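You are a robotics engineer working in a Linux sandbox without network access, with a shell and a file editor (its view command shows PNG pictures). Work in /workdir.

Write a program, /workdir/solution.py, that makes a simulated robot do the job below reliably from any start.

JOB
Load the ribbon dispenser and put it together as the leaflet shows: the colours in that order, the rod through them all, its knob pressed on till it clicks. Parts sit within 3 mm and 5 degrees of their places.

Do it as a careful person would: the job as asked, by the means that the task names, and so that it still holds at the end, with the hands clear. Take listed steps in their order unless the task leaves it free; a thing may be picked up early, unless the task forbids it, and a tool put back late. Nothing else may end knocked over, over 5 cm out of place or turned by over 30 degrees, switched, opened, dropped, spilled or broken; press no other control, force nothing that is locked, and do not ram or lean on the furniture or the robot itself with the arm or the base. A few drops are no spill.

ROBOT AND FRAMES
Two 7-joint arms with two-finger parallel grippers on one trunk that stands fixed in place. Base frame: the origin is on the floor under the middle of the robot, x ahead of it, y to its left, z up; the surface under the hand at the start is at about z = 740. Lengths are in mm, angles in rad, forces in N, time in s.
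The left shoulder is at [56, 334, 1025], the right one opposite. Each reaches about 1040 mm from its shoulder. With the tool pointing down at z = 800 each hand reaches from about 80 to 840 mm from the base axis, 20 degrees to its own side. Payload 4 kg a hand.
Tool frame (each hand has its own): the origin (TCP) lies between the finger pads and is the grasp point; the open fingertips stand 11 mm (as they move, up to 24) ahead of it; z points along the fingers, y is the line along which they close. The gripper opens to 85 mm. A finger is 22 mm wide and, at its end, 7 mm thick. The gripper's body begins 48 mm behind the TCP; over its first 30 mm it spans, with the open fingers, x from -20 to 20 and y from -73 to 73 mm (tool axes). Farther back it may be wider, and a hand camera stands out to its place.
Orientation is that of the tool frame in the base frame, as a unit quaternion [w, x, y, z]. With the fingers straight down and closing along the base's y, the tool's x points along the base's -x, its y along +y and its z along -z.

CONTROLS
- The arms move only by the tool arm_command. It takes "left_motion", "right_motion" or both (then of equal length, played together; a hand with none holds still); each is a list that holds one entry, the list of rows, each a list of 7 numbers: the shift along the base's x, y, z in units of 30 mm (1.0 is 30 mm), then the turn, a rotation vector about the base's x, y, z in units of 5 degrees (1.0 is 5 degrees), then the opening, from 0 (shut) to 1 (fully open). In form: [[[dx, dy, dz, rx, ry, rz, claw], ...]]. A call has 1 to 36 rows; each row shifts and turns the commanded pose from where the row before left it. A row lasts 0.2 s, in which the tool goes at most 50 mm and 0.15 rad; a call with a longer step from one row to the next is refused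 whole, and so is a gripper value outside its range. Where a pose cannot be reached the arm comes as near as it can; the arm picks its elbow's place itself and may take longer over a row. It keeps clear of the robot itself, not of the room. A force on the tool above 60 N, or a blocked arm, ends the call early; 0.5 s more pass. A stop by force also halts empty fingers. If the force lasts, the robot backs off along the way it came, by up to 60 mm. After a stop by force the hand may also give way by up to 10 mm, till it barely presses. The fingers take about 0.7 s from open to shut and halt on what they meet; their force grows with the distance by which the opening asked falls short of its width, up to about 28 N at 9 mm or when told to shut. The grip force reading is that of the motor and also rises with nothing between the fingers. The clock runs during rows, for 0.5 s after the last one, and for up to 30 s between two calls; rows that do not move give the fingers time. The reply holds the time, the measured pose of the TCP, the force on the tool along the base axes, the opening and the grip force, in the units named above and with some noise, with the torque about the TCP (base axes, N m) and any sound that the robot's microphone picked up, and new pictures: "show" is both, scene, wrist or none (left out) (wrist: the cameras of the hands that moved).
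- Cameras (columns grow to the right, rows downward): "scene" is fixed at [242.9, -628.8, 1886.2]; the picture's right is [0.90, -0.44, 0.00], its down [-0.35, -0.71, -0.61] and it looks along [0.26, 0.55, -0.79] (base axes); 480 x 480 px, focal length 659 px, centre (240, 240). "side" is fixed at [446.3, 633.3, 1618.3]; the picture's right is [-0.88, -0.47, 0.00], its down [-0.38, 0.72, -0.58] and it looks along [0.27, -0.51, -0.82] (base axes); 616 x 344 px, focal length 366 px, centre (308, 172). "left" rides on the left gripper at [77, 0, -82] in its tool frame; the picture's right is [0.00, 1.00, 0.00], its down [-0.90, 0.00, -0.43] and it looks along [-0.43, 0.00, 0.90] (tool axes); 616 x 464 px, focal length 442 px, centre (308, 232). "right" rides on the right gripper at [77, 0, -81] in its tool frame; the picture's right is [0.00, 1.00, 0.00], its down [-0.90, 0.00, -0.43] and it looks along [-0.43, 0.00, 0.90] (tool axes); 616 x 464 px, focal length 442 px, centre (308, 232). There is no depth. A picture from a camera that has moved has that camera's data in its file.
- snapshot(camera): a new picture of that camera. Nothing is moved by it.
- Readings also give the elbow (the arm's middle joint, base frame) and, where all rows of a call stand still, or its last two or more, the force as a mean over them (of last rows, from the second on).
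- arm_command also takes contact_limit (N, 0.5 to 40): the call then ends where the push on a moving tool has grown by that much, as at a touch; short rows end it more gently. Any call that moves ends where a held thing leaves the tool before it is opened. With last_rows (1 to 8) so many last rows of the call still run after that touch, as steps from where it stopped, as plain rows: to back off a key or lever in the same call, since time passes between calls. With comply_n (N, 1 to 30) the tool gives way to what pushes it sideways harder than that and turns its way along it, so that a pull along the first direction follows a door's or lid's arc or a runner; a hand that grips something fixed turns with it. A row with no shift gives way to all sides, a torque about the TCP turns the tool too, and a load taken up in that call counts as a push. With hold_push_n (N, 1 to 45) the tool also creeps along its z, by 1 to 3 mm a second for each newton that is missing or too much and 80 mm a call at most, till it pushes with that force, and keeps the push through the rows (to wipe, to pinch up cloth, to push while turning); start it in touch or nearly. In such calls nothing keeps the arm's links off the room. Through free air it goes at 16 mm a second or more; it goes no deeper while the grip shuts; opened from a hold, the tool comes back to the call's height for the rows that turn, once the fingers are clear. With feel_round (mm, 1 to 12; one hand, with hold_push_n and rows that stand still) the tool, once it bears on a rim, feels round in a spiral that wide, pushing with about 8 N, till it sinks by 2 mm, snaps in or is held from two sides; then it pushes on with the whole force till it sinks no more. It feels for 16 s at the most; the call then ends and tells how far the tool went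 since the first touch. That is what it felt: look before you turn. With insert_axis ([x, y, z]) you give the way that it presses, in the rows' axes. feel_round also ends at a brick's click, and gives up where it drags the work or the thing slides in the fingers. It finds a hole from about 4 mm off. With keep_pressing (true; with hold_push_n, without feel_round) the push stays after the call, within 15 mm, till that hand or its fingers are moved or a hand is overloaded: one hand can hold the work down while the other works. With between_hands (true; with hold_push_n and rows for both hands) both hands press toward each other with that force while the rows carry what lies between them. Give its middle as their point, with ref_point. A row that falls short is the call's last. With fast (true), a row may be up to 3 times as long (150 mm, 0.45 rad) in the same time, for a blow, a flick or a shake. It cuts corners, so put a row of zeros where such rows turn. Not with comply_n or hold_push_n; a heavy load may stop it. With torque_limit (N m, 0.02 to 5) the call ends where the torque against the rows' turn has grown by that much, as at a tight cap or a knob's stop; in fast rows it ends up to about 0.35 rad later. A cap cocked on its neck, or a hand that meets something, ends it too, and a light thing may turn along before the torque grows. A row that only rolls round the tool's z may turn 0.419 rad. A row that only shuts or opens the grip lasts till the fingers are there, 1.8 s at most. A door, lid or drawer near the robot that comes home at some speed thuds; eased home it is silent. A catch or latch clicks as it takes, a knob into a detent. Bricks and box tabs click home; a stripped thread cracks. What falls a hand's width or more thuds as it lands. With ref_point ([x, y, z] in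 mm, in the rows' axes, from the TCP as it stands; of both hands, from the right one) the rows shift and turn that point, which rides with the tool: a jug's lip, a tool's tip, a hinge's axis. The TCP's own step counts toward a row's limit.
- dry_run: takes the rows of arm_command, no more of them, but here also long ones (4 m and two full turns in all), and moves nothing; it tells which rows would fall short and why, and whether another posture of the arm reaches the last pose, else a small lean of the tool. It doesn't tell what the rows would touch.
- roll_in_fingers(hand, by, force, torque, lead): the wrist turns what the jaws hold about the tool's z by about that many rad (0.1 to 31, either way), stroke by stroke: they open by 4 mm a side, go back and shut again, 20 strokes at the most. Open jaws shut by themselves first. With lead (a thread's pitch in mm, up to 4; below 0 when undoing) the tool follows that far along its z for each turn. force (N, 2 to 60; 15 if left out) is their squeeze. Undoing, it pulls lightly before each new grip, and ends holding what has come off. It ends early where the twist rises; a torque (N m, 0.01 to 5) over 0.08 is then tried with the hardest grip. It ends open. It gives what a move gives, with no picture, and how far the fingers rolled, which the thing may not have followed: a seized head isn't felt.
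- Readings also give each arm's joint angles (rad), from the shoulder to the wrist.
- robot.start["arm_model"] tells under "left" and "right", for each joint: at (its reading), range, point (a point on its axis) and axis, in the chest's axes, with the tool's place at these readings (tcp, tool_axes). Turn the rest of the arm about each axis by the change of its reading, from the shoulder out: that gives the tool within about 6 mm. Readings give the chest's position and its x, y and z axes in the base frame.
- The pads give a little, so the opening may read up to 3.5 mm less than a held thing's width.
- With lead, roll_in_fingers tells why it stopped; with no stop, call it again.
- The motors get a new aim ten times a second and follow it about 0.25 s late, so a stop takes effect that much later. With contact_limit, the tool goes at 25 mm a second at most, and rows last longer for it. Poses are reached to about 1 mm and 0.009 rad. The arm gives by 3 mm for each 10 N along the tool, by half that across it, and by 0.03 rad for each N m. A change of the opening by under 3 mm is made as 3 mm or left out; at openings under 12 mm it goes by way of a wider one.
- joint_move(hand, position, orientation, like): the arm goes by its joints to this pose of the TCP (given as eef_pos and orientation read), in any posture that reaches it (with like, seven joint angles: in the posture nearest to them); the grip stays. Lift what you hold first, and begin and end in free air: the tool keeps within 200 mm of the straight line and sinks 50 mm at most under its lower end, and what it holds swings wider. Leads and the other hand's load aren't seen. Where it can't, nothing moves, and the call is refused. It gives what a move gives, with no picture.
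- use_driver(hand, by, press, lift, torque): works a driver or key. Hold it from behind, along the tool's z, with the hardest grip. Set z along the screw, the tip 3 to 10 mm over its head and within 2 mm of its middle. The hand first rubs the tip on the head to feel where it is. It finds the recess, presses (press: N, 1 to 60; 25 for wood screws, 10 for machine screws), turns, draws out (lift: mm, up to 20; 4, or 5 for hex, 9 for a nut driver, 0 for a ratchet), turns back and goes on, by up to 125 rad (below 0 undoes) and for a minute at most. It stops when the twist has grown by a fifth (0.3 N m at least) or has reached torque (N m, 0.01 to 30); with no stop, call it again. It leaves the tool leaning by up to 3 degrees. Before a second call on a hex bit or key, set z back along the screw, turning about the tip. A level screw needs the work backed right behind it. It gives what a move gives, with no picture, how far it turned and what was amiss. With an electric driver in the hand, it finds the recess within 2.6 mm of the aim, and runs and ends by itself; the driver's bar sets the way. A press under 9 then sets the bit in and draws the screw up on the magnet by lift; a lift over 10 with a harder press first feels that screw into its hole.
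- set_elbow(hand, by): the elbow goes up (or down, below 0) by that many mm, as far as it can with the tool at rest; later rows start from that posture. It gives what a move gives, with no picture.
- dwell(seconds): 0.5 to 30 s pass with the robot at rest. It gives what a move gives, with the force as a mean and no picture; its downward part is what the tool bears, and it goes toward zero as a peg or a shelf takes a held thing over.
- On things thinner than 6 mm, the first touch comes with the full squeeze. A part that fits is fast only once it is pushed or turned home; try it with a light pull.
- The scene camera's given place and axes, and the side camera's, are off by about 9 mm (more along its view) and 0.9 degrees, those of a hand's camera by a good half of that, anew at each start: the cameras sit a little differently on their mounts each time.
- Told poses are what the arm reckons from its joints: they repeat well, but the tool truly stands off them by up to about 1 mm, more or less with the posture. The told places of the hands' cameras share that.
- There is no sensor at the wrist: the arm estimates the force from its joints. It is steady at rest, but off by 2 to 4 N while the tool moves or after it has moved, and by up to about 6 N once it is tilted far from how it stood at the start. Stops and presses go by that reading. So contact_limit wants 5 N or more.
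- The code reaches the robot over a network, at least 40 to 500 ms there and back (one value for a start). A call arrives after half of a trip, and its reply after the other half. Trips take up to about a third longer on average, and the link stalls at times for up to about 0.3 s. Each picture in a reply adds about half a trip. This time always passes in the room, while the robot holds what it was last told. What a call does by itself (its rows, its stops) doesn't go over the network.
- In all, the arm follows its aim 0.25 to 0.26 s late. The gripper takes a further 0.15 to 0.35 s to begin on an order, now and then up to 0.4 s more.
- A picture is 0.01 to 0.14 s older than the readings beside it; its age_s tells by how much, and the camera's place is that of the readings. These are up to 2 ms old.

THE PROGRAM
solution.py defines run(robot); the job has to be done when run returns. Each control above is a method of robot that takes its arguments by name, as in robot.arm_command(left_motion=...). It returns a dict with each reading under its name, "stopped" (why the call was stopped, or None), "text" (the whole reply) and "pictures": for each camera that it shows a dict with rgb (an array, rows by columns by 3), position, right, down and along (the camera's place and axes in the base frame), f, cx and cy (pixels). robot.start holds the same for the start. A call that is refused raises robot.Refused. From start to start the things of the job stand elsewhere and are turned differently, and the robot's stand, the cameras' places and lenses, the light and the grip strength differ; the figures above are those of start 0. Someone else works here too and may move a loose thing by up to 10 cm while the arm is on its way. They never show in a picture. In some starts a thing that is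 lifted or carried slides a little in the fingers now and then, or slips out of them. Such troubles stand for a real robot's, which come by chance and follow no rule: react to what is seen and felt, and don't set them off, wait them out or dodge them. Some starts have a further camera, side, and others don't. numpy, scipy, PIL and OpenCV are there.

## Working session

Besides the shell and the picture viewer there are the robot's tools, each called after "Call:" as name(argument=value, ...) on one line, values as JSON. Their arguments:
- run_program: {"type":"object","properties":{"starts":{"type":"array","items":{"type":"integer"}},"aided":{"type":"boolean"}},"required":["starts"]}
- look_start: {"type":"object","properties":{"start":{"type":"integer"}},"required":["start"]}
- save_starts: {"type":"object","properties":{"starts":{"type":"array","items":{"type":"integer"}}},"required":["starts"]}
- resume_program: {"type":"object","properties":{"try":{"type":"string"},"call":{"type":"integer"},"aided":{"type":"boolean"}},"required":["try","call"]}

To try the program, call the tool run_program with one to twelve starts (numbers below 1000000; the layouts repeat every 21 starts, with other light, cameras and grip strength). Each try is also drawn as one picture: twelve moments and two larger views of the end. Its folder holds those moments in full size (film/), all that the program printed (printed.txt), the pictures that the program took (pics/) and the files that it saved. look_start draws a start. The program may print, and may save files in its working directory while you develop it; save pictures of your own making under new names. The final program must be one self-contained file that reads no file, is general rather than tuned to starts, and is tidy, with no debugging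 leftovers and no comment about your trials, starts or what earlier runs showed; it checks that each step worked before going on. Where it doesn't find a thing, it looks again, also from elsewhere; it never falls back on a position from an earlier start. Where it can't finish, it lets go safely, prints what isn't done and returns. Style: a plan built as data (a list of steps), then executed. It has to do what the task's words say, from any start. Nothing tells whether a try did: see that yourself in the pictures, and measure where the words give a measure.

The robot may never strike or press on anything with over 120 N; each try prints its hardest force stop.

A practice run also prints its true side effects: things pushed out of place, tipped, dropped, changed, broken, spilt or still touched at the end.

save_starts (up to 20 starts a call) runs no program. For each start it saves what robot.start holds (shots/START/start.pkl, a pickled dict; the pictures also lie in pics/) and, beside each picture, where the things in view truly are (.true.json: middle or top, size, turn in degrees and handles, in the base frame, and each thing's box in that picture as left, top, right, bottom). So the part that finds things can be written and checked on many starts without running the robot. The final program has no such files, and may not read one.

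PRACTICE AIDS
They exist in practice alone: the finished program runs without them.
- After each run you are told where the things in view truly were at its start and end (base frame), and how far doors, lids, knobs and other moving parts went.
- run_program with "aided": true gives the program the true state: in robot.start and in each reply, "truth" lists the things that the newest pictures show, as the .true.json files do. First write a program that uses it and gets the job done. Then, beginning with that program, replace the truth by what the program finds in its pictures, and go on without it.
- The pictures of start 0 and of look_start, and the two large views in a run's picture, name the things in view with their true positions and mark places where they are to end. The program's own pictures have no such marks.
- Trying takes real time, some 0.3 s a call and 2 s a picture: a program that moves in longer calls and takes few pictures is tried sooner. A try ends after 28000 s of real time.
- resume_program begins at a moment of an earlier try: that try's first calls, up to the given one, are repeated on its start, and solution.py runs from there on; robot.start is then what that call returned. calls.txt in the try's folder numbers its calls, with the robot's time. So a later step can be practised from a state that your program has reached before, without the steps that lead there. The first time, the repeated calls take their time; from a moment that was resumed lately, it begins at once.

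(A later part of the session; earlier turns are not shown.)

```bash
cd /workdir && cat src/f_job.py
```

```text
# ---------------------------------------------------------------- the job

# Views of these spots show the whole table between them.
STATIONS = [np.array((x, y)) for x in (680, 450, 860) for y in (-480, -240, 50, 330, 560)]
TILES, WITHIN_TILE = grid(140, 140), grid(70, 4)    # the places that are tried in one view
FREE = 2                                            # a hindrance this deep may be no more than a fit's error
OVER_FAR_HOLE = (0, HALF_LENGTH, AXLE + 22)         # where a hand backs the frame against the rod
OVER_REELS = 56                                     # fingertips at a groove stay this high, clear of the reels


class Job:
    def __init__(self, robot):
        self.left, self.right = self.hands = Hand(robot, "left"), Hand(robot, "right")
        self.parts = parts = make_parts()
        self.board, self.rack, self.frame = parts["board"], parts["rack"], parts["frame"]
        self.reels = [part for part in parts.values() if part.hue is not None]
        self.lost = None        # the part to look for before going on
        self.bench = None       # where the frame is to stand for the work
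        self.spare = None       # a free spot behind it
        self.rack_home = None   # where the rack stood before it was drawn near
        self.failures = []      # the tool's poses at which picking up or laying down failed, since it last worked
        self.clicked = False    # whether the knob has latched

    # ---- looking

    def settle(self):
        """Let the parts follow what they are on."""
        for part in self.parts.values():
            if part.on:
                part.pose = part.on.pose @ part.berth

    def screens(self, part, pose=None):
        """The things that may stand in the way of a look at this one, where it is or at the pose."""
        self.settle()
        pose = part.pose if pose is None else pose
        return [other for other in self.parts.values() if other is not part and distance(other.pose, pose) < 300]

    def depths(self, part, points):
        """How deep each point lies in or under the table and the things other than the part."""
        middle = points.mean(0)
        covers = [2000 * other.cover(points, middle + 2000 * Z) for other in self.screens(part, shift(middle))]
        return np.max([TABLE - points[:, 2], *covers], axis=0)

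    def use(self, hand):
        """Give one hand the room to work."""
        other = self.other(hand)
        if distance(other.tool, other.rest) > 20:
            other.travel(other.rest)
        return hand

    def other(self, hand):
        return self.left if hand is self.right else self.right

    def eye_near(self, spot):
        """The empty hand that is nearer to the spot."""
        return self.use(min(self.hands, key=lambda hand: (bool(hand.load), -hand.side * spot[1])))

    def overviews(self, part):
        """Spots with a view of each: first where the part was last seen, then all over the table."""
        last = part.pose[:2, 3].copy()
        for spot in [last, *sorted(STATIONS, key=lambda station: np.linalg.norm(station - last))]:
            with suppress(Trouble):
                yield spot, self.eye_near(spot).look_at((*spot, TABLE), 420)

    def find_base(self, base):
        """Search for the frame or a holder, along with what is on it."""
        laden = Body(Shape())
        laden.shape.include(base.shape, 0 * X)
        for part in self.parts.values():
            if part.on is base:
                laden.shape.include(part.shape, part.berth[:3, 3])
        yaws = heading(base.pose) + steps(70, 2)
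        for spot, view in self.overviews(base):
            poses = [flat(*(spot + tile[:2]), TABLE, yaw) for tile, yaw in product(TILES, yaws)]
            found = fit_best([view], laden, search([view], laden.shape, poses, WITHIN_TILE, 4), RESTING, needed=0.55)
            if found and view.shows(laden.pose[None, :3, 3], []).all():
                base.pose = flat(*laden.pose[:2, 3], TABLE, heading(laden.pose))
                self.settle()
                return view
        raise Trouble("is nowhere to be seen", base)

    def is_likely(self, part, trial, views):
        """Whether a trial fit puts the part where its colour shows, it has room, and it is borne on both sides."""
        surface = np.vstack([part.shape.points, part.shape.paint])
        points = place(trial.pose, surface)
        borne = surface[self.depths(part, points - 10 * Z) > 0, 1] - part.shape.middle[1]
        return (any(part.has_colour(*colour_of(view, trial, self.screens(part, trial.pose))) for view in views)
                and np.mean(self.depths(part, points) > 6) < 0.15 and any(borne < 15) and any(borne > -15))

    def make_out(self, part, views, pose, shifts, needed):
        """Fit a part that may lie askew near the pose; tells whether some likely fit is good enough."""
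        poses, measure = tumbles(part.shape, pose, part.play), with_colour(views, part.has_colour)
        guesses = [pose, *search(views, part.shape, poses, shifts, 14, 5, measure)]
        trials = [Body(part.shape, guess) for guess in guesses]
        for trial in trials:
            fit(views, trial, LOOSE, self.screens(part, trial.pose))
        likely = [trial for trial in trials if trial.match >= needed and self.is_likely(part, trial, views)]
        if likely:
            best = max(likely, key=lambda trial: trial.seen * (trial.match - 0.4))
            part.pose, part.match = best.pose, best.match
            across, _, up = part.pose[2, :3]
            if abs(up) < 0.14 * abs(across):    # the pictures tell little of a slight roll
                part.pose = part.pose @ about(shift(part.shape.middle), turn(Y, -np.degrees(np.arctan(up / across))))
            part.level_pivot()
        return bool(likely)

    def confirm(self, part):
        """Whether two closer views show the part at about its pose; then it takes the pose that they show."""
        middle = place(part.pose, part.shape.middle)
        with suppress(Trouble):
            views = self.eye_near(middle).look_twice(middle, (44, 8), 45)
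            self.see_frame(views)
            track(views, part, LOOSE, self.screens(part), span=24, rise=40, needed=0.3)
            return self.make_out(part, views, part.pose, grid(7, 2.3, 7), 0.6)
        return False

    def sightings(self, part):
        """Poses that the part may have, each with its match: where it was, in its places, and lying anywhere."""
        known = [part.pose, part.holder.pose @ part.home, self.frame.pose @ part.seat]
        yaws = heading(part.pose) + steps(180, min(12, part.turn_step(5)))
        for spot, view in self.overviews(part):
            poses = known + [flat(*(spot + tile[:2]), TABLE + 4, yaw) @ rest
                             for tile, yaw, rest in product(TILES, yaws, part.rests)]
            for pose in search([view], part.shape, poses, WITHIN_TILE, 4, 40, with_colour([view], part.has_colour)):
                nearer = 30 * unit(view.camera[:3, 3] - pose[:3, 3])
                shifts = np.vstack([grid(36, 4), grid(36, 4) + nearer])
                if self.make_out(part, [view], pose, shifts, 0.5) and self.confirm(part):
                    yield part.pose, part.match

    def find_part(self, part):
        """Search for a loose part till a sighting leaves no doubt, or else take the best one."""
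        at_home, part.on = part.on is part.holder, None
        if at_home:
            self.find_base(part.holder)
        best = part.pose, 0
        for sighting in self.sightings(part):
            best = max(best, sighting, key=itemgetter(1))
            if best[1] > 0.74:
                break
        part.pose, match = best
        if not match:
            raise Trouble("is nowhere to be seen", part)
        part.level_pivot()
        self.note_seat(part)

    def see_frame(self, views):
        """Refit the frame on the table.  Two views tell its height well, as that camera has it."""
        frame = self.frame
        frame.pose = flat(*frame.pose[:2, 3], TABLE, heading(frame.pose))
        found = track(views[:1], frame, STANDING, self.screens(frame), needed=0.5)
        if found and views[1:]:
            fit(views, frame, slack(4, 0.01), self.screens(frame))
        return found

    def need_frame(self, views):
        if not self.see_frame(views):
            raise Trouble("is not where it was", self.frame)

    def see_load(self, hand, views, freedom=HELD):
        """Refit the held part, which may have slid in the fingers."""
        part = hand.load
        part.pose = hand.tool @ hand.hold
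        screens = [Body(finger_solids(round(hand.width)), hand.tool), *self.screens(part)]
        if not any(track(views, part, freedom, screens, span, swing, 5 * (len(views) - 1), part.twists, match)
                   for span, swing, match in ((12, 4, 0.7), (20, 30, part.least_match))):
            raise Trouble("is not in the fingers as it should be", part)
        hand.note_hold()

    def watch(self, hand, eye=None):
        """Refit the frame and the part that is held near it."""
        views = [(eye or hand).view()]
        self.need_frame(views)
        self.see_load(hand, views)

    def sight(self, hand, point):
        """Refit the frame and the held part from two places of the other hand's camera, around a point in the frame."""
        views = self.other(hand).look_twice(place(self.frame.pose, point))
        self.need_frame(views)
        self.see_load(hand, views, SIGHTED)

    def note_seat(self, part):
        """Note, and tell, whether the part as last seen sits in its place in the frame."""
        errors = [inv(self.frame.pose @ part.seat) @ part.pose @ spin for spin in part.spins]
        sits = any(np.linalg.norm(place(error - SAME, part.shape.ends), axis=1).max() < 2.8
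                   and angle_between(SAME, error) < 4.5 for error in errors)
        part.on = self.frame if sits and (self.clicked or part.name != "knob") else None
        return bool(part.on)

    def check(self, part, views, freedom=LOOSE, ways=(SAME,)):
        """Make sure that the part sits in its place in the frame."""
        self.need_frame(views)
        part.pose, part.pivot = self.frame.pose @ part.seat, SAME
        found = track(views, part, freedom, self.screens(part), span=4, swing=2, ways=ways, needed=0.5)
        if not (found and self.note_seat(part)):
            raise Trouble("does not sit in its place", part, in_sight=freedom is ON_AXLE and part.match > 0.7)

    def check_end(self, part, hand):
        """Look down on the hand's own end of the frame, to make sure that the rod's head or its knob is right home."""
        view = hand.look_at(place(self.frame.pose, (0, HALF_LENGTH * hand.side, AXLE)), 240)
        self.check(part, [view], ON_AXLE, [shift(out * hand.side * Y) for out in range(0, 40, 6)])

    # ---- handling

    def hindrance(self, part, tool, width):
        """How deep the hand would dip into the table or another thing at this grip; more if it has failed before."""
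        points = place(tool, np.vstack([hand_points(width), hand_points(width + part.margin)]))
        failures = sum(distance(tool, pose) < 8 and angle_between(tool, pose) < 12 for pose in self.failures)
        return max(self.depths(part, points).max(), FREE) + 10 * failures

    def choose_grip(self, part, hands, grips, moved=SAME):
        """The least hindered grip from above and within reach, as its hindrance, hand, pose of the part and grip."""
        poses = sorted((moved @ part.pose @ spin for spin in part.spins), key=lambda pose: -round(pose[2, 2], 3))
        best = np.inf, None, None, None
        for pose, grip, hand in product(poses, grips, hands):
            if part.handed and hand is self.right:
                grip = MIRROR @ grip @ MIRROR
            tool = pose @ grip
            if best[0] > FREE and not hand.load and hand.comes_down_to(tool):
                choice = self.hindrance(part, tool, part.width(grip)), hand, pose, grip
                best = min(best, choice, key=itemgetter(0))
        return best

    def pick(self, part, hands, grips=None):
        """Look at the part from just above, grip it and give the hand that has it."""
        for hand in hands:
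            if hand.load is part:
                return self.use(hand)
        _, hand, pose, grip = self.choose_grip(part, hands, grips or part.grips)
        if not hand:
            raise Trouble("cannot be gripped where it lies", part)
        if self.other(hand).load is not part:
            self.use(hand)
        width = part.width(grip)
        self.failures.append(pose @ grip)
        hand.travel(backed(pose @ grip, HOVER), opening=width + part.margin)
        view, seen = hand.view(), Body(part.shape, pose)
        seen.level_pivot()
        if not track([view], seen, RESTING, self.screens(part), ways=part.leans if part.on else [SAME], needed=0.45):
            raise Trouble("is not where it was", part)
        part.on, part.pose, goal = None, seen.pose, seen.pose @ grip
        plunge = shift(0, 0, 9 * part.is_edge_grip(grip))
        if hand.move(backed(goal, 50), goal @ plunge, pace=8, contact_limit=8):
            if (inv(goal) @ hand.tool)[2, 3] < -4:
                raise Trouble("is not free to be gripped", part)
            hand.move(hand.aim @ shift(0, 0, fingertip(hand.claw) - fingertip(width)))
        hand.take(part, grip)
        hand.makeshift = grips is part.spare_grips
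        self.failures.clear()
        return hand

    def lay_out(self, part):
        """Take a part as it comes and lay it on the mat, turned so that it can be taken as it needs to be."""
        hand = self.pick(part, self.hands[::-1], part.spare_grips)
        self.lay_down(hand)
        if not track([hand.view()], part, RESTING, span=25):
            raise Trouble("is not on the mat", part)

    def way_out(self, part, hand, start, press):
        """The shortest clear way over the table to where the pressed part can be gripped; None if there is none."""
        def is_clear(pose):
            core = place(pose, 0.85 * part.shape.points + 0.15 * part.shape.middle) + Z
            tool = pose @ press
            return hand.reaches(tool) and max(self.hindrance(part, tool, 0), *self.depths(part, core)) <= FREE

        ways = [turn(Z, heading(start) + angle)[:3, 1] for angle in range(0, 360, 15)]
        for length in range(20, 240, 20):
            ways = [way for way in ways if is_clear(shift(length * way) @ start)]
            for way in ways:
                if self.choose_grip(part, self.hands, part.grips, shift(length * way))[0] <= FREE:
                    return shift((length + 8) * way)
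        return None

    def drag_clear(self, part):
        """Press on a plate that lies hemmed in and draw it into the open; tells whether there was a way to."""
        _, hand, pose, press = self.choose_grip(part, self.hands, part.presses)
        way = hand and self.way_out(part, hand, pose, press)
        if way is None:
            return False
< truncated lines 279-325 >
...part = hand.load
        goal = self.choose_rest(hand)
        self.failures.append(goal @ inv(hand.hold))
        self.carry(hand, shift(12 * Z) @ goal, goal[2, 3] + 100)
        self.put(hand, shift(-1.5 * Z) @ goal)
        hand.move(opening=hand.width + 4, pause=5, pressing=True)
        self.leave(hand)
        self.failures.clear()
        part.pose = goal
        part.level_pivot()

    def carry(self, hand, goal, height):
        """Bring the held part to the goal, lifted so that its origin passes at the height."""
        back, pose = inv(hand.hold), hand.load.pose
        hand.move(raised(pose, height) @ back, pace=15)
        hand.move(raised(goal, height) @ back, goal @ back, pace=30)

    def line_up(self, hand, goal, point=None):
        """Hold the part at a pose in the frame, going by its own camera, or by the other one around the point."""
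        for _ in range(3):
            if point is None:
                self.watch(hand)
            else:
                self.sight(hand, point)
            before = hand.aim
            hand.move(self.frame.pose @ goal @ inv(hand.hold), pace=10)
            if distance(before, hand.aim) < 5 and angle_between(before, hand.aim) < 1.5:
                return

    def put(self, hand, goal, pace=4):
        """Move the held part to the goal, or till it touches; gives what is left of the way."""
        hand.move(goal @ inv(hand.hold), pace=pace, contact_limit=7)
        return distance(hand.load.pose, goal)

    def ease_in(self, hand, goal, eye=None):
        """Lower the held part to a pose in the frame.  Where it catches, sway it under a light push till it drops in.

        A long part that catches at one end tips in the fingers unfelt, so the eye looks at it.
        """
        part, frame = hand.load, self.frame
        for size in (0, 3, 5, 7):
            self.put(hand, frame.pose @ goal)
            if size:
                pushed = shift(-Z) @ hand.aim
                ways = [side * size * axis for axis in frame.pose[:3, :2].T for side in (1, -1, 0)]
                hand.move(pushed, *[shift(way) @ pushed for way in ways], pace=1.5, pressing=True)
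                self.put(hand, frame.pose @ goal)
            if eye:
                self.watch(hand, eye)
            if np.max(place(inv(frame.pose @ goal) @ part.pose, part.shape.ends)[:, 2]) < 3:
                return
        hand.move(shift(30 * Z) @ hand.aim, pace=8)
        raise Trouble("caught on the way down", part)

    def feel_in(self, hand, goal, run_up, offsets):
        """Bring the held part to a pose in the frame, with one offset after the other; tells whether it got there."""
        for offset in offsets:
            pose = self.frame.pose @ goal @ offset
            hand.move(pose @ shift(run_up) @ inv(hand.hold), pace=6)
            if self.put(hand, pose, pace=3) < 3.5:
                return True
        return False

    def leave(self, hand):
        hand.release()
        hand.move(shift(HOVER * Z) @ hand.aim)

    def draw_off(self, hand, goal, nose=0):
        """If the held part's nose is at the frame's axle, draw it back to a pose in the frame; tells whether it was."""
        part = hand.load
        x, y, z = place(inv(self.frame.pose @ goal) @ part.pose, nose * Y) - nose * Y
        on_axle = np.hypot(x, z) < 8
        if on_axle:
            hand.move(shift(-y * part.pose[:3, 1]) @ hand.aim, pace=8)
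        return on_axle

    def brace(self, hand, point, lean=-12, depth=17):
        """Set the side of the shut fingers against a point at the hand's own end of the frame."""
        goal = self.frame.pose @ aim(point, 90 * hand.side, lean, depth, -14)
        hand.travel(shift(20 * hand.side * self.frame.pose[:3, 1]) @ goal, opening=0)
        hand.move(goal, pace=5, contact_limit=10)

    def stand_off(self, hand):
        hand.move(shift(15 * hand.side * self.frame.pose[:3, 1]) @ hand.aim, contact_limit=20)
        hand.move(shift(HOVER * Z) @ hand.aim)

    # ---- getting ready

    def ready_hand(self, hand):
        """Unwind the arm and learn how its camera sits; each try has another background behind the fingers."""
        hand.unwind()
        spots = [(x + np.random.uniform(-30, 30), y * hand.side, TABLE) for x, y in ((620, 220), (660, 380))]
        mount = find_mount([hand.look_at(spot, 420) for spot in spots])
        hand.travel(hand.rest)
        if mount is None:
            raise Trouble(f"the {hand.name} camera does not show its fingers clearly")
        hand.mount = mount

    def survey(self):
        """Find the holders and the frame, tell the reels by their colours, and choose where to work."""
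        self.find_base(self.board)
        view = self.find_base(self.rack)
        hues = np.nan_to_num([colour_of(view, reel, self.reels)[0] for reel in self.reels], nan=170)
        homes, gaps = [reel.home for reel in self.reels], [hue_gap(hues, reel.hue) ** 2 for reel in self.reels]
        for reel, stand in zip(self.reels, linear_sum_assignment(gaps)[1]):
            reel.home = homes[stand]
        self.find_base(self.frame)
        rack_side = place(self.rack.pose, self.rack.shape.corners)[:, 1].min()
        board_side = place(self.board.pose, self.board.shape.corners)[:, 1].max()
        self.bench = flat(min(500, self.board.pose[0, 3] - 210), min(0, rack_side - 160), TABLE)
        self.spare = flat(self.bench[0, 3] + 120, min(20, (rack_side + board_side) / 2), TABLE)

    def fetch_frame(self):
        hand = self.pick(self.frame, self.hands)
        self.carry(hand, shift(8 * Z) @ self.bench, TABLE + 30)
        self.put(hand, shift(-3 * Z) @ self.bench)
        self.leave(hand)
        self.need_frame([self.eye_near(self.bench[:3, 3]).look_at(place(self.bench, 40 * Z), 260)])
        if distance(self.frame.pose, self.bench) > 15:
            raise Trouble("the frame is not on the mat")

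    # ---- the reels and the rod

    def load_reel(self, reel):
        hand = self.fetch(reel, self.left)
        above = shift(52 * Z) @ reel.seat
        self.carry(hand, self.frame.pose @ above, TABLE + PEG_TOP + REEL_RADIUS + 8)
        self.line_up(hand, above)
        self.ease_in(hand, shift(Z) @ reel.seat)
        self.leave(hand)
        self.check(reel, [hand.view()])

    def thread_rod(self, rod):
        height = TABLE + (56 if rod.on else 100)
        hand = self.fetch(rod, self.right)
        outside = shift(-(ROD_LENGTH + 22) * Y) @ rod.seat
        start = self.frame.pose @ outside
        if not self.draw_off(hand, outside, ROD_LENGTH):
            self.carry(hand, shift(rod.pose[0, 3] - start[0, 3], 0, 16) @ start, height)
            self.carry(hand, start, TABLE + 56)
        self.line_up(hand, outside, (0, -HALF_LENGTH, AXLE))
        self.brace(self.left, OVER_FAR_HOLE)
        through = all(map(self.feed_rod, (ROD_LENGTH + 4, 215, 125, 33))) and self.enter_far_wall()
        if through:
            self.leave(hand)
        else:
            self.draw_off(hand, outside, ROD_LENGTH)
        self.stand_off(self.left)
        if not through:
            raise Trouble("the rod caught on its way through")
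        self.check_end(rod, hand)

    def feed_rod(self, out):
        """Slide the held rod on till so much of it is left outside; tells whether it got there."""
        hand, at_wall = self.right, (0, min(out, ROD_LENGTH), 0)
        goal = place(self.frame.pose @ shift(0, -out, -0.4) @ hand.load.seat, at_wall)
        hand.move(shift(goal - place(hand.load.pose, at_wall)) @ hand.aim, pace=4, contact_limit=8)
        return np.linalg.norm(goal - place(hand.load.pose, at_wall)) < 8

    def enter_far_wall(self):
        """Try for the far hole, with the rod's tip straight ahead and then a little to each side."""
        hand, hold = self.right, self.right.hold
        for axis in (0 * X, *Shape.spokes(Y, 6), *(2 * Shape.spokes(Y, 12))):
            hand.hold = hold @ turn(axis, 0.5)
            hand.move(self.frame.pose @ shift(-33 * Y) @ hand.load.seat @ inv(hand.hold), pace=4)
            if axis.any():      # the miss before has made the bracing hand give way
                self.stand_off(self.left)
                self.brace(self.left, OVER_FAR_HOLE)
            if self.feed_rod(-3):
                return True
        return False

    # ---- the knob

    def press_knob(self, knob):
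        frame, hand = self.frame, self.fetch(knob, self.left)
        self.draw_off(hand, shift(20 * Y) @ knob.seat)
        self.carry(hand, frame.pose @ shift(0, 10, 95) @ knob.seat, TABLE + 135)
        self.watch(hand)
        hand.move(*[frame.pose @ shift(0, 20, z) @ knob.seat @ inv(hand.hold) for z in (30, 0.5)], pace=12)
        self.brace(self.right, (0, -HALF_LENGTH - 20, AXLE))
        offsets = [shift(x, 0, z) for x, z in ((0, 0.5), (0, 3), (0, -2), (2.5, 0.5), (-2.5, 0.5))]
        if self.feel_in(hand, shift(Y) @ knob.seat, 17 * Y, offsets):
            self.squeeze()
            hand.release()
            if not self.clicked:
                self.stand_off(hand)
                self.brace(hand, (0, HALF_LENGTH + 22, AXLE), 0, 5)
                self.squeeze()
        for each in self.hands:
            self.stand_off(each)
        if not self.clicked:
            raise Trouble("did not click", knob)
        self.check_end(knob, hand)

    def close_hands(self, ways):
        """Move both hands at once, each toward the other by its way."""
        moves = {hand: -way * hand.side * self.frame.pose[:3, 1] for hand, way in zip(self.hands, ways)}
        count = int(np.abs(ways).max() // 2) + 1
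        rows = {f"{hand.name}_motion": [[[*move / count / 30, 0, 0, 0, 0]] * count + [[0] * 7] * 2]
                for hand, move in moves.items()}
        reply = self.left.robot.arm_command(**rows, show="none")
        for hand, move in moves.items():
            hand.reply = reply
            hand.aim = hand.tool if reply["stopped"] else shift(move) @ hand.aim
        return reply

    def squeeze(self):
        """Press the rod and its knob together between the hands, harder and harder till it clicks."""
        along, gap = self.frame.pose[:3, 1], np.inf
        for _ in range(22):
            reply = self.close_hands((2, 2))
            self.clicked = any(sound in reply["text"] for sound in ("snap", "click"))
            push, last, gap = self.left.read("wrist_force") @ along, gap, distance(self.left.tool, self.right.tool)
            if self.clicked or reply["stopped"] or push > 44 or (push > 12 and last - gap > 3):
                break
        self.close_hands([hand.side * (hand.aim - hand.tool)[:3, 3] @ along for hand in self.hands])

    # ---- the plates and the lid

    def slot_plate(self, plate):
        hand = self.fetch(plate, *self.hands[::1 if plate.holder is self.rack else -1])
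        if hand.width > plate.widths[0]:
            hand = self.hand_over(hand)
        eye, over = self.other(hand), shift((WALL_TOP - FLOOR) * Z) @ plate.seat
        self.carry(hand, self.frame.pose @ shift(15 * Z) @ over, TABLE + PEG_TOP + 12)
        self.line_up(hand, shift(15 * Z) @ over, (plate.seat[0, 3], 150 * eye.side, WALL_TOP))
        self.ease_in(hand, shift(-7 * Z) @ over, eye)
        tips = place(plate.seat @ inv(hand.hold), [(11 * side, 0, 25) for side in SIDES])[:, 2].min()
        self.put(hand, self.frame.pose @ shift(max(OVER_REELS - tips, 1) * Z) @ plate.seat)
        hand.move(opening=12, pause=5, pressing=True)
        hand.forget_load()
        hand.move(shift(HOVER * Z) @ hand.aim, pace=15)
        self.check(plate, [eye.view()], IN_GROOVES)

    def slide_rack(self, goal):
        """Draw the rack over the table by one of its empty stands."""
        rack = self.rack
        hand = self.pick(rack, [self.left])
        hand.move(shift((goal - rack.pose)[:3, 3] * [1, 1, 0]) @ hand.aim, pace=8)
        self.leave(hand)
        view = hand.look_at(rack.pose[:3, 3], 380)
        if not track([view], rack, RESTING, self.screens(rack)) or distance(rack.pose, goal) > 12:
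            raise Trouble("did not follow the hand", rack)
        rack.pose = flat(*rack.pose[:2, 3], TABLE, heading(rack.pose))
        self.settle()

    def draw_rack_near(self):
        """The panel comes out of its clips only straight upward, so an upright hand has to reach it."""
        panel = self.parts["panel"]
        if self.rack_home is None:
            self.rack_home = self.rack.pose
        for way in range(0, 200, 10):
            if self.left.reaches(shift(-way, 0, HOVER) @ panel.pose @ panel.grips[0]):
                if way:
                    self.slide_rack(shift(-(way + 40) * X) @ self.rack.pose)
                return

    def put_rack_back(self):
        if self.rack_home is not None and distance(self.rack.pose, self.rack_home) > 8:
            self.slide_rack(self.rack_home)

    def put_lid_on(self, lid):
        hand = self.fetch(lid, self.right)
        above = shift(55 * Z) @ lid.seat
        self.carry(hand, self.frame.pose @ above, TABLE + PEG_TOP + 20)
        self.line_up(hand, above, (0, 170, WALL_TOP + 25))
        swings = [about(shift(PEG * Y), turn(Z, angle)) for angle in (0, 0.7, -0.7, 1.4, -1.4)]
        offsets = [*swings, *[shift(2.2 * way) @ swing for swing, way in product(swings[:3], (X, -X, Y, -Y))]]
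        if not self.feel_in(hand, shift(-1.5 * Z) @ lid.seat, 13 * Z, offsets):
            hand.move(shift(30 * Z) @ hand.aim, pace=8)
            raise Trouble("did not find the pegs", lid)
        self.leave(hand)
        self.check(lid, self.use(self.left).look_twice(place(self.frame.pose, (0, 30, WALL_TOP)), (-8, 44)), SIGHTED)

    # ---- after a trouble, and at the end

    def lift_hands(self):
        for hand in self.hands:
            if not hand.load:
                hand.move(raised(hand.aim, CLEAR), pressing=True)

    def recover(self, let_go):
        """Look for what was lost, and bring the frame back to the mat if it has strayed while empty."""
        part, frame = self.lost, self.frame
        self.lift_hands()
        for hand in self.hands:
            if let_go and part and hand.load is part:
                self.lay_down(self.use(hand))
        if part and not any(hand.load is part for hand in self.hands):
            find = self.find_part if part.holder else self.find_base
            find(part)
        self.lost = None
        if part is frame and self.bench is not None and not any(reel.on is frame for reel in self.reels):
            if distance(frame.pose, self.bench) > 15 or abs(heading(frame.pose)) > 6:
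                self.fetch_frame()

    def empty_hands(self):
        """Set down whatever is still held."""
        self.lost = None
        self.lift_hands()
        for hand in self.hands:
            if hand.load in (self.frame, self.rack):
                self.leave(hand)
            elif hand.load:
                self.lay_down(self.use(hand))

    def clear_hands(self):
        self.lost = None
        self.lift_hands()
        for hand in self.hands:
            hand.travel(hand.rest)
```

```bash
cd /workdir && cat src/g_plan.py src/e_parts.py
```

```text
# ---------------------------------------------------------------- the plan

TRIES = 10


def make_plan(job):
    """What to do, in order: a name, the method that does and checks it, and what that works on."""
    parts = job.parts
    return [
        ("ready the right hand", job.ready_hand, job.right),
        ("ready the left hand", job.ready_hand, job.left),
        ("find the parts", job.survey),
        ("stand the frame on the mat", job.fetch_frame),
        *[(f"load the {reel.name}", job.load_reel, reel) for reel in job.reels],
        ("thread the rod", job.thread_rod, parts["rod"]),
        ("lay the knob on the mat", job.lay_out, parts["knob"]),
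        ("press the knob on", job.press_knob, parts["knob"]),
        ("slot in the guide", job.slot_plate, parts["guide"]),
        ("draw the rack within reach", job.draw_rack_near),
        ("slot in the back panel", job.slot_plate, parts["panel"]),
        ("put the rack back", job.put_rack_back),
        ("put the lid on", job.put_lid_on, parts["lid"]),
        ("take the hands clear", job.clear_hands),
    ]


def make_retreat(job):
    """What to do instead of the rest of the plan, where a step cannot be done."""
    return [
        ("set down what is held", job.empty_hands),
        ("put the rack back", job.put_rack_back),
        ("take the hands clear", job.clear_hands),
    ]


def attempt(robot, job, name, action, *things):
    """Do a step, over again where it goes wrong; tells whether it got done."""
    for tried in range(TRIES):
        try:
            if tried:
                job.recover(let_go=tried % 2 == 0)
            if not any(isinstance(thing, Part) and thing.on is job.frame for thing in things):
                action(*things)
            return True
        except Trouble as trouble:
            print(f"{name}: {trouble}")
            job.lost = trouble.lost or job.lost
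        except robot.Refused as refusal:
            print(f"{name}: {refusal}")
    return False


def run(robot):
    job = Job(robot)
    plan = make_plan(job)
    for index, step in enumerate(plan):
        if not attempt(robot, job, *step):
            done = [name for name, action in make_retreat(job) if attempt(robot, job, name, action)]
            print("Not done:", "; ".join(name for name, *_ in plan[index:] if name not in done))
            return
    print("The dispenser is loaded and put together.")
# ---------------------------------------------------------------- the parts

# The ribbons in the leaflet's order, from the left.
HUES = {"red": 4, "orange": 33, "yellow": 50, "green": 112, "blue": 220, "purple": 280}
ROUND = [turn(Y, angle) for angle in range(0, 360, 4)]
TWO_WAYS = [SAME, turn(Z, 180)]
MIRROR = np.diag([1, -1, 1, 1])
BLACK, WHITE, WOOD = ((0, 0, 0), (360, 0.24, 0.62)), ((0, 0, 0.5), (360, 0.3, 9)), ((25, 0.12, 0.4), (52, 0.7, 9))


@dataclass(eq=False)
class Part(Body):
    name: str = ""
    holder: "Part" = None                           # what it stands on at first
    home: np.ndarray = None                         # its place there
    seat: np.ndarray = None                         # its place in the frame
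    on: "Part" = None                               # the holder or the frame, while it is in one of those places
    rests: list = (SAME,)                           # the ways to lay it down
    spins: list = (SAME,)                           # the turns that leave it as it is
    play: tuple = ((9, 3), (30, 10), (180, 30))     # how far it may lie askew after a fall, see tumbles
    leans: list = (SAME,)                           # the tilts that it may have in its holder
    twists: list = (SAME,)                          # the turns that it can make by rolling between the pads
    grips: list = ()                                # poses of the tool in its axes, the best first
    spare_grips: list = ()                          # good enough for laying it out the right way round
    presses: list = ()                              # poses of the shut fingers for drawing it over the table
    handed: bool = False                            # whether the right hand's grips are their mirror images
    widths: tuple = 0                               # between the pads, as they close along its x, y or z
    margin: float = 16                              # how much wider they open on the way to it
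    least_match: float = 0.55                       # of a fit while it is held
    hue: float = None                               # of a reel
    tint: tuple = WOOD                              # of another part: the least and the most hue, saturation and value

    @property
    def berth(self):
        """Its place on what it is on."""
        return self.home if self.on is self.holder else self.seat

    def width(self, grip):
        return np.broadcast_to(self.widths, 3)[abs(grip[:3, 1]).argmax()]

    def is_edge_grip(self, grip):
        return self.width(grip) > np.ravel(self.widths)[0]

    def has_colour(self, hue, saturation, value):
        if self.hue is None:
            bounds = zip((hue, saturation, value), *self.tint)
            return np.all([(least <= x) & (x <= most) for x, least, most in bounds], axis=0)
        nearest = np.min([hue_gap(hue, other) for other in HUES.values()], axis=0)
        return (saturation > 0.3) & (hue_gap(hue, self.hue) <= nearest)


def make_reel(colour, pocket, rack):
    return Part(reel_shape(), name=f"{colour} reel", hue=HUES[colour], holder=rack, home=STANDS[pocket],
                seat=shift(0, PITCH * (2.5 - pocket), AXLE + 1), widths=57.4, margin=12.6,
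                rests=[shift(REEL_RADIUS * Z), shift(9.2 * Z) @ turn(X, 90)], play=((90, 10), (60, 10), (0, 1)),
                spins=[way @ spin for way in TWO_WAYS for spin in ROUND], grips=[aim((0, 0, 0), 90, 0, 8)],
                spare_grips=[aim((0, 0, 0), 90, 0, 8), aim((0, 6, 0), 90, -35, 12.7)])


def make_plate(height, notch, below_top, **traits):
    """It is gripped by its faces, or by its edges where it lies flat."""
    def by_faces(y, lean):
        return aim((0, y, height - below_top), 90, lean, 25)

    def by_edges(roll, y, yaw):
        return lying @ turn(Y, roll) @ aim((0, y, -2.7 - height * abs(roll) / 115), yaw, 0, fingertip(height))

    lying = shift(0, 0, height / 2) @ turn(Y, 90)
    shape, teeth = plate_shape(height, notch), (0, PITCH, -PITCH, 2 * PITCH, -2 * PITCH, 98, -98)
    over = about(shift(height / 2 * Z), turn(Y, 180))
    spare = [*starmap(by_faces, product(teeth, (0, 20))), *starmap(by_edges, product((0, 15, -15), teeth, (90, -90)))]
    rests = [shift(-place(tilt, shape.corners)[:, 2].min() * Z) @ tilt for tilt in (SAME, turn(Y, -90), turn(Y, -150))]
    return Part(shape, widths=(4, 0, height), handed=True, rests=rests[:3 if notch else 2],
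                leans=[turn(Y, angle) for angle in steps(3, 1)],
                spins=TWO_WAYS if notch else [*TWO_WAYS, *(over @ way for way in TWO_WAYS)],
                grips=[*starmap(by_faces, product(teeth[:3], (0, -10, -20))), by_edges(0, -2 * PITCH, -90)],
                presses=[lying @ aim((0, y, 2), yaw, 0, fingertip(0)) for y, yaw in product(teeth[:5], (0, 180))],
                spare_grips=spare + [over @ by_faces(y, 0) for y in teeth], **traits)


def make_parts():
    """All the things of the job, the big ones posed where the search for them begins."""
    board = Part(board_shape(), flat(680, -270, TABLE), name="board")
    rack = Part(rack_shape(), flat(670, 350, TABLE), name="rack", widths=27,
                grips=[STANDS[1] @ aim((0, 0, -27.3), 0, 0, 23.5)])
    frame = Part(frame_shape(), flat(680, 50, TABLE), name="frame", widths=14.4, margin=10.6,
                 grips=[aim((0, 0, 15 + 8 * np.sin(np.radians(lean))), 0, lean, 24) for lean in range(4, 40, 4)])
    parts = [
        board, rack, frame, *[make_reel(colour, pocket, rack) for pocket, colour in enumerate(HUES)],
        Part(rod_shape(), name="rod", holder=board, home=shift(-54.5, -111, 24.5), seat=shift(0, -HALF_LENGTH, AXLE),
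             rests=[shift(0, 0, 11) @ turn(X, -1.5)], play=((6, 2), (25, 5), (0, 1)), spins=ROUND, widths=21.6,
             grips=[aim((0, -10, 0), -90, -35, 16, -4), aim((0, -10, 0), -90, -25, 20, -3)],
             spare_grips=[aim((0, -10, 0), 90 * side, lean, 20) for lean in (0, -25) for side in SIDES]),
        Part(knob_shape(), name="knob", tint=BLACK, holder=board, home=shift(-105.3, -10.3, 19),
             seat=shift(0, HALF_LENGTH + 1, AXLE), widths=21.6, margin=14.4,
             spins=ROUND, play=((180, 15), (90, 15), (0, 1)),
             rests=[shift(0, 0, 11), turn(X, 90), shift(0, 0, 20) @ turn(X, -90)],
             grips=[aim((0, 10, 0), 90, -16, 19, -8)],
             spare_grips=[aim((0, 10 + out * side, 0), 90 * side, lean, depth)
                          for out, lean, depth in ((0, 0, 18), (4, -35, 20)) for side in SIDES]),
        make_plate(GUIDE_HEIGHT, 8, 14, name="guide", tint=WHITE, holder=board, home=shift(-5, 0, 8.3),
                   seat=shift(-GROOVE, 0, FLOOR)),
        make_plate(PANEL_HEIGHT, 0, 16, name="panel", holder=rack, home=shift(99.3, 0, 8),
                   seat=shift(GROOVE, 0, FLOOR)),
        Part(lid_shape(), name="lid", holder=board, home=shift(77.7, 0, 20), seat=shift(0, 0, WALL_TOP), spins=TWO_WAYS,
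             grips=[aim((0, 0, 22.5), 0, lean, 12) for lean in range(8, 44, 4)], widths=21.6, margin=18.4,
             spare_grips=[aim((0, 0, 22.5), yaw, lean, 14) for lean in (0, 20, -20, 40) for yaw in (0, 45, -45, 90)],
             twists=[turn(Z, angle) for angle in steps(24, 2)], play=((9, 3), (20, 10), (40, 10)), least_match=0.48),
    ]
    for part in parts:
        part.on = part.holder
    return {part.name: part for part in parts}
```

```bash
cd /workdir && sed -n 275,328p src/f_job.py && cat src/c_vision.py
```

```text
        _, hand, pose, press = self.choose_grip(part, self.hands, part.presses)
        way = hand and self.way_out(part, hand, pose, press)
        if way is None:
            return False
        self.use(hand).travel(backed(pose @ press, 25), opening=0)
        hand.move(shift(-6 * Z) @ pose @ press, pace=4, contact_limit=7)
        hand.move(way @ hand.aim, pace=6, hold_push_n=8)
        hand.move(shift(HOVER * Z) @ hand.aim)
        part.pose = way @ part.pose
        return True

    def fetch(self, part, *hands):
        """Take a part by a grip that suits its place in the frame, by way of the mat if it lies wrong for that."""
        holders = [hand for hand in self.hands if hand.load is part]
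        lies_wrong = any(hand.makeshift for hand in holders)
        if not (holders or part.on):
            proper = self.choose_grip(part, hands, part.grips)[0]
            spare = self.choose_grip(part, self.hands, part.spare_grips)[0]
            dragged = min(proper, spare) > FREE and self.drag_clear(part)
            lies_wrong = not dragged and proper > spare + FREE
        if lies_wrong:
            self.lay_out(part)
        return self.pick(part, hands)

    def hand_over(self, giver):
        """Tilt a plate that is held by its edges toward the other hand, which takes it by its faces."""
        tilted = shift(self.spare[0, 3] + 80, 0, TABLE + 150) @ turn(X, -45 * giver.side) @ UPRIGHT
        self.carry(self.use(giver), tilted @ giver.hold, TABLE + 110)
        taker = self.pick(giver.load, [self.other(giver)], giver.load.grips[:1])
        giver.release()
        giver.move(giver.aim @ shift(-HOVER * Z))
        taker.note_hold()
        return self.use(taker)

    def choose_rest(self, hand):
        """A pose for the held part on the mat: free and within reach, the hand upright, near to the spare spot."""
        part, choices = hand.load, []
        for rest, x, y, yaw in product(part.rests, (0, 60), steps(60, 60), steps(180, 30)):
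            goal = self.spare @ flat(x, y, 0, yaw) @ shift(place(rest, part.shape.middle) * [-1, -1, 0]) @ rest
            tool = goal @ inv(hand.hold)
            if hand.comes_down_to(tool):
                overlap = self.depths(part, place(goal, part.shape.points)).max()
                hindrance = self.hindrance(part, tool, hand.width) + max(overlap, FREE)
                choices.append((hindrance + 40 * tool[2, 2] + (x + abs(y) + abs(yaw)) / 60, goal))
        if not choices:
            raise Trouble("cannot be laid down", part)
        return min(choices, key=itemgetter(0))[1]

    def lay_down(self, hand):
        """Set the held part on the free spot of the mat, and ease the fingers off it."""
        part = hand.load
        goal = self.choose_rest(hand)
        self.failures.append(goal @ inv(hand.hold))
        self.carry(hand, shift(12 * Z) @ goal, goal[2, 3] + 100)
# ---------------------------------------------------------------- seeing

def slack(mm, degrees):
    """How far a pose may be off, along and about three axes."""
    return np.r_[np.broadcast_to(mm, 3), np.radians(np.broadcast_to(degrees, 3))]


CAMERA_AXES = turn(Y, -25.5) @ turn(Z, 90)
MOUNT = shift(77, 0, -81.3) @ CAMERA_AXES   # a hand camera's pose in the tool's axes, as designed
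MOUNT_SLACK = slack((5, 5, 10), 0.7)
RESTING, HELD, LOOSE = slack((4, 4, 0.3), (0.04, 0.04, 3)), slack((4, 4, 0.1), (0.03, 0.03, 3)), slack(4, 2)
STANDING, SIGHTED = slack((4, 4, 1), (0.04, 0.04, 3)), slack(4, (0.5, 0.5, 3))
ON_AXLE, IN_GROOVES = slack((0.5, 4, 0.2), 0.1), slack((0.2, 1.5, 4), (2, 0.2, 0.1))


@dataclass(eq=False)
class Body:
    """A shape at a pose.  It slides in its pivot's xy plane and turns about the pivot's z axis."""
    shape: Shape
    pose: np.ndarray = None
    pivot: np.ndarray = field(default_factory=SAME.copy)
    seen: int = 0           # edge points that the last fit expected in view
    match: float = 0.0      # the share of them that it found

    def cover(self, points, eye):
        back = inv(self.pose)
        return self.shape.cover(place(back, points), place(back, eye))

    def level_pivot(self):
        self.pivot = inv(self.pose) @ shift(self.pose[:3, 3])

    def turn_step(self, step):
        """The turn about its pivot that moves its farthest edge by the step."""
        points = place(inv(self.pivot), self.shape.points)
        return np.degrees(step / np.linalg.norm(points[:, :2], axis=1).max())


def sample(image, pixels):
    pixels = np.asarray(pixels, np.float32)
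    return cv2.remap(image, pixels[..., 0], pixels[..., 1], cv2.INTER_LINEAR, borderMode=cv2.BORDER_REPLICATE)


class View:
    """A hand camera's picture with the pose that it was taken from."""

    def __init__(self, picture, opening, mount, told_mount):
        told = shift(picture["position"])
        axes = np.array([picture["right"], picture["down"], picture["along"]]).T
        told[:3, :3] = Rotation.from_matrix(axes).as_matrix()
        self.tool = told @ inv(told_mount)
        self.camera = self.tool @ mount
        self.fingers = [Body(finger_solids(round(float(opening))), self.tool)]
        self.f = picture["f"]
        self.centre = np.array([picture["cx"], picture["cy"]]) - 0.5
        self.image = cv2.GaussianBlur(np.asarray(picture["rgb"], np.float32), (0, 0), 0.7)
        self.size = np.array(self.image.shape[1::-1])
        colours = self.image[::4, ::4].reshape(-1, 3)
        self.white = colours[colours.min(1) >= np.percentile(colours.min(1), 92)].mean(0)

    def pixels(self, points):
        local = place(inv(self.camera), points)
        return local[..., :2] / np.maximum(local[..., 2:], 1) * self.f + self.centre

    def tints(self, colours):
        """Hue, saturation and value of rows of colours."""
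        return np.moveaxis(cv2.cvtColor(np.float32(colours / self.white), cv2.COLOR_RGB2HSV), 2, 0)

    def shows(self, points, bodies):
        """Which points lie in the picture with none of the bodies in front of them."""
        pixels = self.pixels(points)
        clear = np.all((pixels > 3) & (pixels < self.size - 4), axis=1)
        for body in bodies:
            clear[clear] = body.cover(points[clear], self.camera[:3, 3]) == 0
        return clear

    def edges(self, pose, points, tangents, lighter):
        """Where edge points fall, the way across them and whether it leads to their lighter side."""
        start, ahead, aside = (self.pixels(place(pose, points + 0.1 * step)) for step in (0, tangents, lighter))
        across = unit(ahead - start)[:, ::-1] * [1, -1]
        return start, across, np.sum(unit(aside - start) * across, 1)

    @cached_property
    def edge_maps(self):
        """How near each pixel is to an edge: 16 maps by the way it gets lighter, 8 by its direction alone.

        What chance would give, and the picture's rim, count as nothing.
        """
        gx, gy = (cv2.Sobel(self.image, cv2.CV_32F, k, 1 - k, scale=1 / 8) for k in (1, 0))
        maps = np.zeros((24, *gx.shape[:2]), np.float32)
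        disc = cv2.getStructuringElement(cv2.MORPH_ELLIPSE, (7, 7))
        for k, angle in enumerate(np.arange(8) * np.pi / 8):
            across, along = gx * np.cos(angle) + gy * np.sin(angle), gy * np.cos(angle) - gx * np.sin(angle)
            size = np.clip((np.linalg.norm(across, axis=2) - 1.5 * np.linalg.norm(along, axis=2) - 2) / 14, 0, 1)
            for at, side in ((k, across.sum(2) > 0), (k + 8, across.sum(2) <= 0)):
                maps[at] = cv2.GaussianBlur(cv2.dilate(np.float32(size * side), disc), (0, 0), 1.8)
            maps[k + 16] = np.maximum(maps[k], maps[k + 8])
        for layer in maps:
            layer -= 0.15 + 0.5 * cv2.blur(layer, (41, 41))
        maps[:, [0, -1], :] = maps[:, :, [0, -1]] = 0
        return maps

    def colour_map(self, has_colour):
        """Where the picture has a colour, but for its rim and the fingers."""
        found = cv2.blur(np.float32(has_colour(*self.tints(cv2.blur(self.image, (3, 3))))), (5, 5))
        for corners in np.reshape(self.fingers[0].shape.corners, (-1, 8, 3)):
            cv2.fillConvexPoly(found, cv2.convexHull(np.int32(self.pixels(place(self.tool, corners)))), 0)
        found[[0, -1], :] = found[:, [0, -1]] = 0
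        return found


def glance(view, maps, layers, points, shifts):
    """The mean of the maps' layers where the points fall, for each shift of them."""
    local = np.float32(place(inv(view.camera), points)) + np.float32(shifts @ view.camera[:3, :3])[:, None]
    scale = view.f / np.maximum(local[..., 2], 1)
    u, v = (np.clip(local[..., k] * scale + np.float32(view.centre[k] + 0.5), 0, view.size[k] - 1) for k in (0, 1))
    return maps[layers, v.astype(int), u.astype(int)].sum(1) / max(len(points), 1)


def likeness(view, shape, pose, shifts, screens=None):
    """How well the picture's edges agree with the shape at each shift of the pose."""
    eye = place(inv(pose), view.camera[:3, 3])
    outline = [column[::1 + len(column) // 500] for column in shape.outline(eye)]
    shown = shape.cover(outline[0], eye) == 0
    if screens is not None:
        shown &= view.shows(place(pose, outline[0]), [*screens, *view.fingers])
    outline = [column[shown] for column in outline]
    _, across, side = view.edges(pose, *outline)
    layers = np.round(np.arctan2(across[:, 1], across[:, 0]) * 8 / np.pi).astype(int)
    layers = np.where(abs(side) > 0.3, (layers + 8 * (side < 0)) % 16, 16 + layers % 8)
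    return glance(view, view.edge_maps, layers, place(pose, outline[0]), shifts)


def with_colour(views, has_colour):
    """A measure of likeness that also asks for a colour on the shape's paint."""
    maps = {view: view.colour_map(has_colour)[None] for view in views}

    def measure(view, shape, pose, shifts):
        paint = place(pose, shape.paint)
        shares = glance(view, maps[view], 0, paint[view.shows(paint, [Body(shape, pose)])], shifts)
        scores, enough = shares / 2 - 1, shares > 0.35
        if enough.any():
            scores[enough] += 1 + likeness(view, shape, pose, shifts[enough])
        return scores
    return measure


def search(views, shape, poses, shifts, keep=1, apart=12, measure=likeness):
    """The likeliest of the poses, each tried at each of the shifts."""
    scores = np.array([sum(measure(view, shape, pose, shifts) for view in views) for pose in poses])
    spots = np.float32([pose[:3, 3] for pose in poses])[:, None] + np.float32(shifts)
    found = []
    while len(found) < keep and scores.max() > -0.5:
        at = np.unravel_index(scores.argmax(), scores.shape)
        found.append(shift(shifts[at[1]]) @ poses[at[0]])
        scores[np.linalg.norm(spots - spots[at], axis=2) < apart] = -1
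    return found


class Trace:
    """A body's visible edge points in one view, each with the picture's edges across it."""

    def __init__(self, view, body, screens, reach):
        outline = body.shape.outline(place(inv(body.pose), view.camera[:3, 3]))
        shown = view.shows(place(body.pose, outline[0]), screens)
        self.points = outline[0][shown]
        if not shown.any():
            return
        self.start, self.across, side = view.edges(body.pose, *[column[shown] for column in outline])
        ticks, along = steps(reach + 2, 1), self.across[:, None, ::-1] * [1, -1]
        line = self.start[:, None] + ticks[:, None] * self.across[:, None]
        profile = sum(sample(view.image, line + k * along) for k in (-1.3, 0, 1.3)) / 3
        slope = (profile[:, 2:] - profile[:, :-2]) / 2
        size = np.linalg.norm(slope, axis=2)
        size[np.sign(slope.sum(2)) * side[:, None] < -0.3] = 0
        before, here, after = size[:, :-2], size[:, 1:-1], size[:, 2:]
        peak = (here > before) & (here >= after) & (here > 3.5)
        sharpness = np.maximum(4 * here - 2 * before - 2 * after, 1e-6)
        self.at = ticks[2:-2] + np.where(peak, (after - before) / sharpness, 0)
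        self.strength = np.where(peak, np.sqrt(np.minimum(here, 40) / 40), 0)

    def pull(self, view, pose, width):
        """Each point's distance from its likeliest edge, its weight and the distance's gradient."""
        local = place(inv(view.camera) @ pose, self.points)
        pixels = local[:, :2] / local[:, 2:] * view.f + view.centre
        gaps = np.sum((pixels - self.start) * self.across, 1)[:, None] - self.at
        best = np.argmax(self.strength / (1 + (gaps / width) ** 2), 1)[:, None]
        gap = np.take_along_axis(gaps, best, 1)[:, 0]
        weight = np.take_along_axis(self.strength, best, 1)[:, 0] / (1 + (gap / width) ** 2) ** 2
        gradient = np.c_[self.across, -np.sum(self.across * local[:, :2], 1) / local[:, 2]] * view.f / local[:, 2:]
        return gap, weight, gradient


def fit(views, body, freedom, screens=()):
    """Move a body, within the slack that freedom gives it, till its edges lie on those in the pictures."""
    pivot, back = body.pose @ body.pivot, inv(body.pivot)
    state, stiffness = np.zeros(6), 1 / freedom ** 2
    for reach, width in ((7, 4.2), (7, 2.5), (4, 1.4), (3, 0.8)):
        traces = [Trace(view, body, [body, *screens, *view.fingers], reach) for view in views]
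        for _ in range(5):
            normal, pull, seen, found = np.diag(stiffness), stiffness * state, 0, 0
            for view, trace in zip(views, traces):
                if len(trace.points):
                    gap, weight, gradient = trace.pull(view, body.pose, width)
                    own = gradient @ (inv(view.camera) @ body.pose @ body.pivot)[:3, :3]
                    rows = np.c_[own, np.cross(place(back, trace.points), own)]
                    weighted = rows.T * weight / width ** 2
                    normal, pull = normal + weighted @ rows, pull + weighted @ gap
                    seen, found = seen + len(gap), found + np.sum((abs(gap) < 1.2) & (weight > 0))
            state -= np.linalg.solve(normal, pull)
            body.pose = pivot @ nudge(state) @ back
    body.seen, body.match = seen, found / max(seen, 30)


def fit_best(views, body, guesses, freedom, screens=(), needed=0.6, doubt=0):
    """Fit a body from each guess, doubting it more the farther it is from the first; keep the best, if good enough."""
    trials = [Body(body.shape, pose, body.pivot) for pose in guesses]
    for trial in trials:
        fit(views, trial, freedom, screens)
    middle = body.shape.middle
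    best = max(trials, key=lambda trial: trial.match - doubt * np.linalg.norm(place(trial.pose - guesses[0], middle)))
    body.seen, body.match = best.seen, best.match
    if best.match >= needed:
        body.pose = best.pose
    return best.match >= needed


def track(views, body, freedom, screens=(), span=10, swing=6, rise=0, ways=(SAME,), needed=0.6):
    """Refit a body that may have moved; tells whether it was found.

    It may have slid by the span, left its plane by the rise, and turned by the swing or in one of the ways.
    """
    view, pivot = views[0], body.pose @ body.pivot
    step = 3.5 * distance(pivot, view.camera) / view.f
    angles = steps(swing, body.turn_step(step))
    poses = [about(pivot, turn(Z, angle)) @ body.pose @ way for angle, way in product(angles, ways)]
    shifts = grid(span, step, rise) @ pivot[:3, :3].T
    measure = partial(likeness, screens=screens)
    guesses = search(views, body.shape, poses, shifts, min(len(ways) + 1, 8), 4 * step, measure)
    return fit_best(views, body, [body.pose, *guesses], freedom, screens, needed, 0.1 / max(span, 10))


def tumbles(shape, pose, play):
    """The pose turned, propped up at one end and rolled over; the play gives a limit and a step for each."""
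    middle = shift(shape.middle)
    level = flat(*(pose @ middle)[:3, 3], heading(pose))
    return [about(level, turn(Z, yaw) @ turn(X, pitch)) @ pose @ about(middle, turn(Y, roll))
            for yaw, pitch, roll in product(*starmap(steps, play))]


def find_mount(views):
    """How a camera sits on its hand, going by the open fingers in the mean of its pictures; None if unsure."""
    view = views[0]
    view.image, view.fingers = np.mean([each.image for each in views], axis=0), []
    fingers = Body(open_finger_edges(), view.tool, MOUNT)
    shifts = grid(13, 0.8, 13) * [1, 1, 2] @ view.camera[:3, :3].T
    if fit_best([view], fingers, search([view], fingers.shape, [view.tool], shifts, 4, 5), MOUNT_SLACK, needed=0.8):
        return inv(fingers.pose) @ view.camera
    return None


def colour_of(view, body, screens=()):
    """Hue, saturation and value of a body's paint; not numbers if too little of it shows."""
    points = place(body.pose, np.reshape(body.shape.paint, (-1, 3)))
    points = points[view.shows(points, [body, *screens, *view.fingers])]
    if len(points) < 10:
        return np.full(3, np.nan)
    return view.tints(np.median(sample(view.image, view.pixels(points)[None]), axis=1, keepdims=True)).ravel()


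def hue_gap(hue, other):
    return abs((hue - other + 180) % 360 - 180)
```

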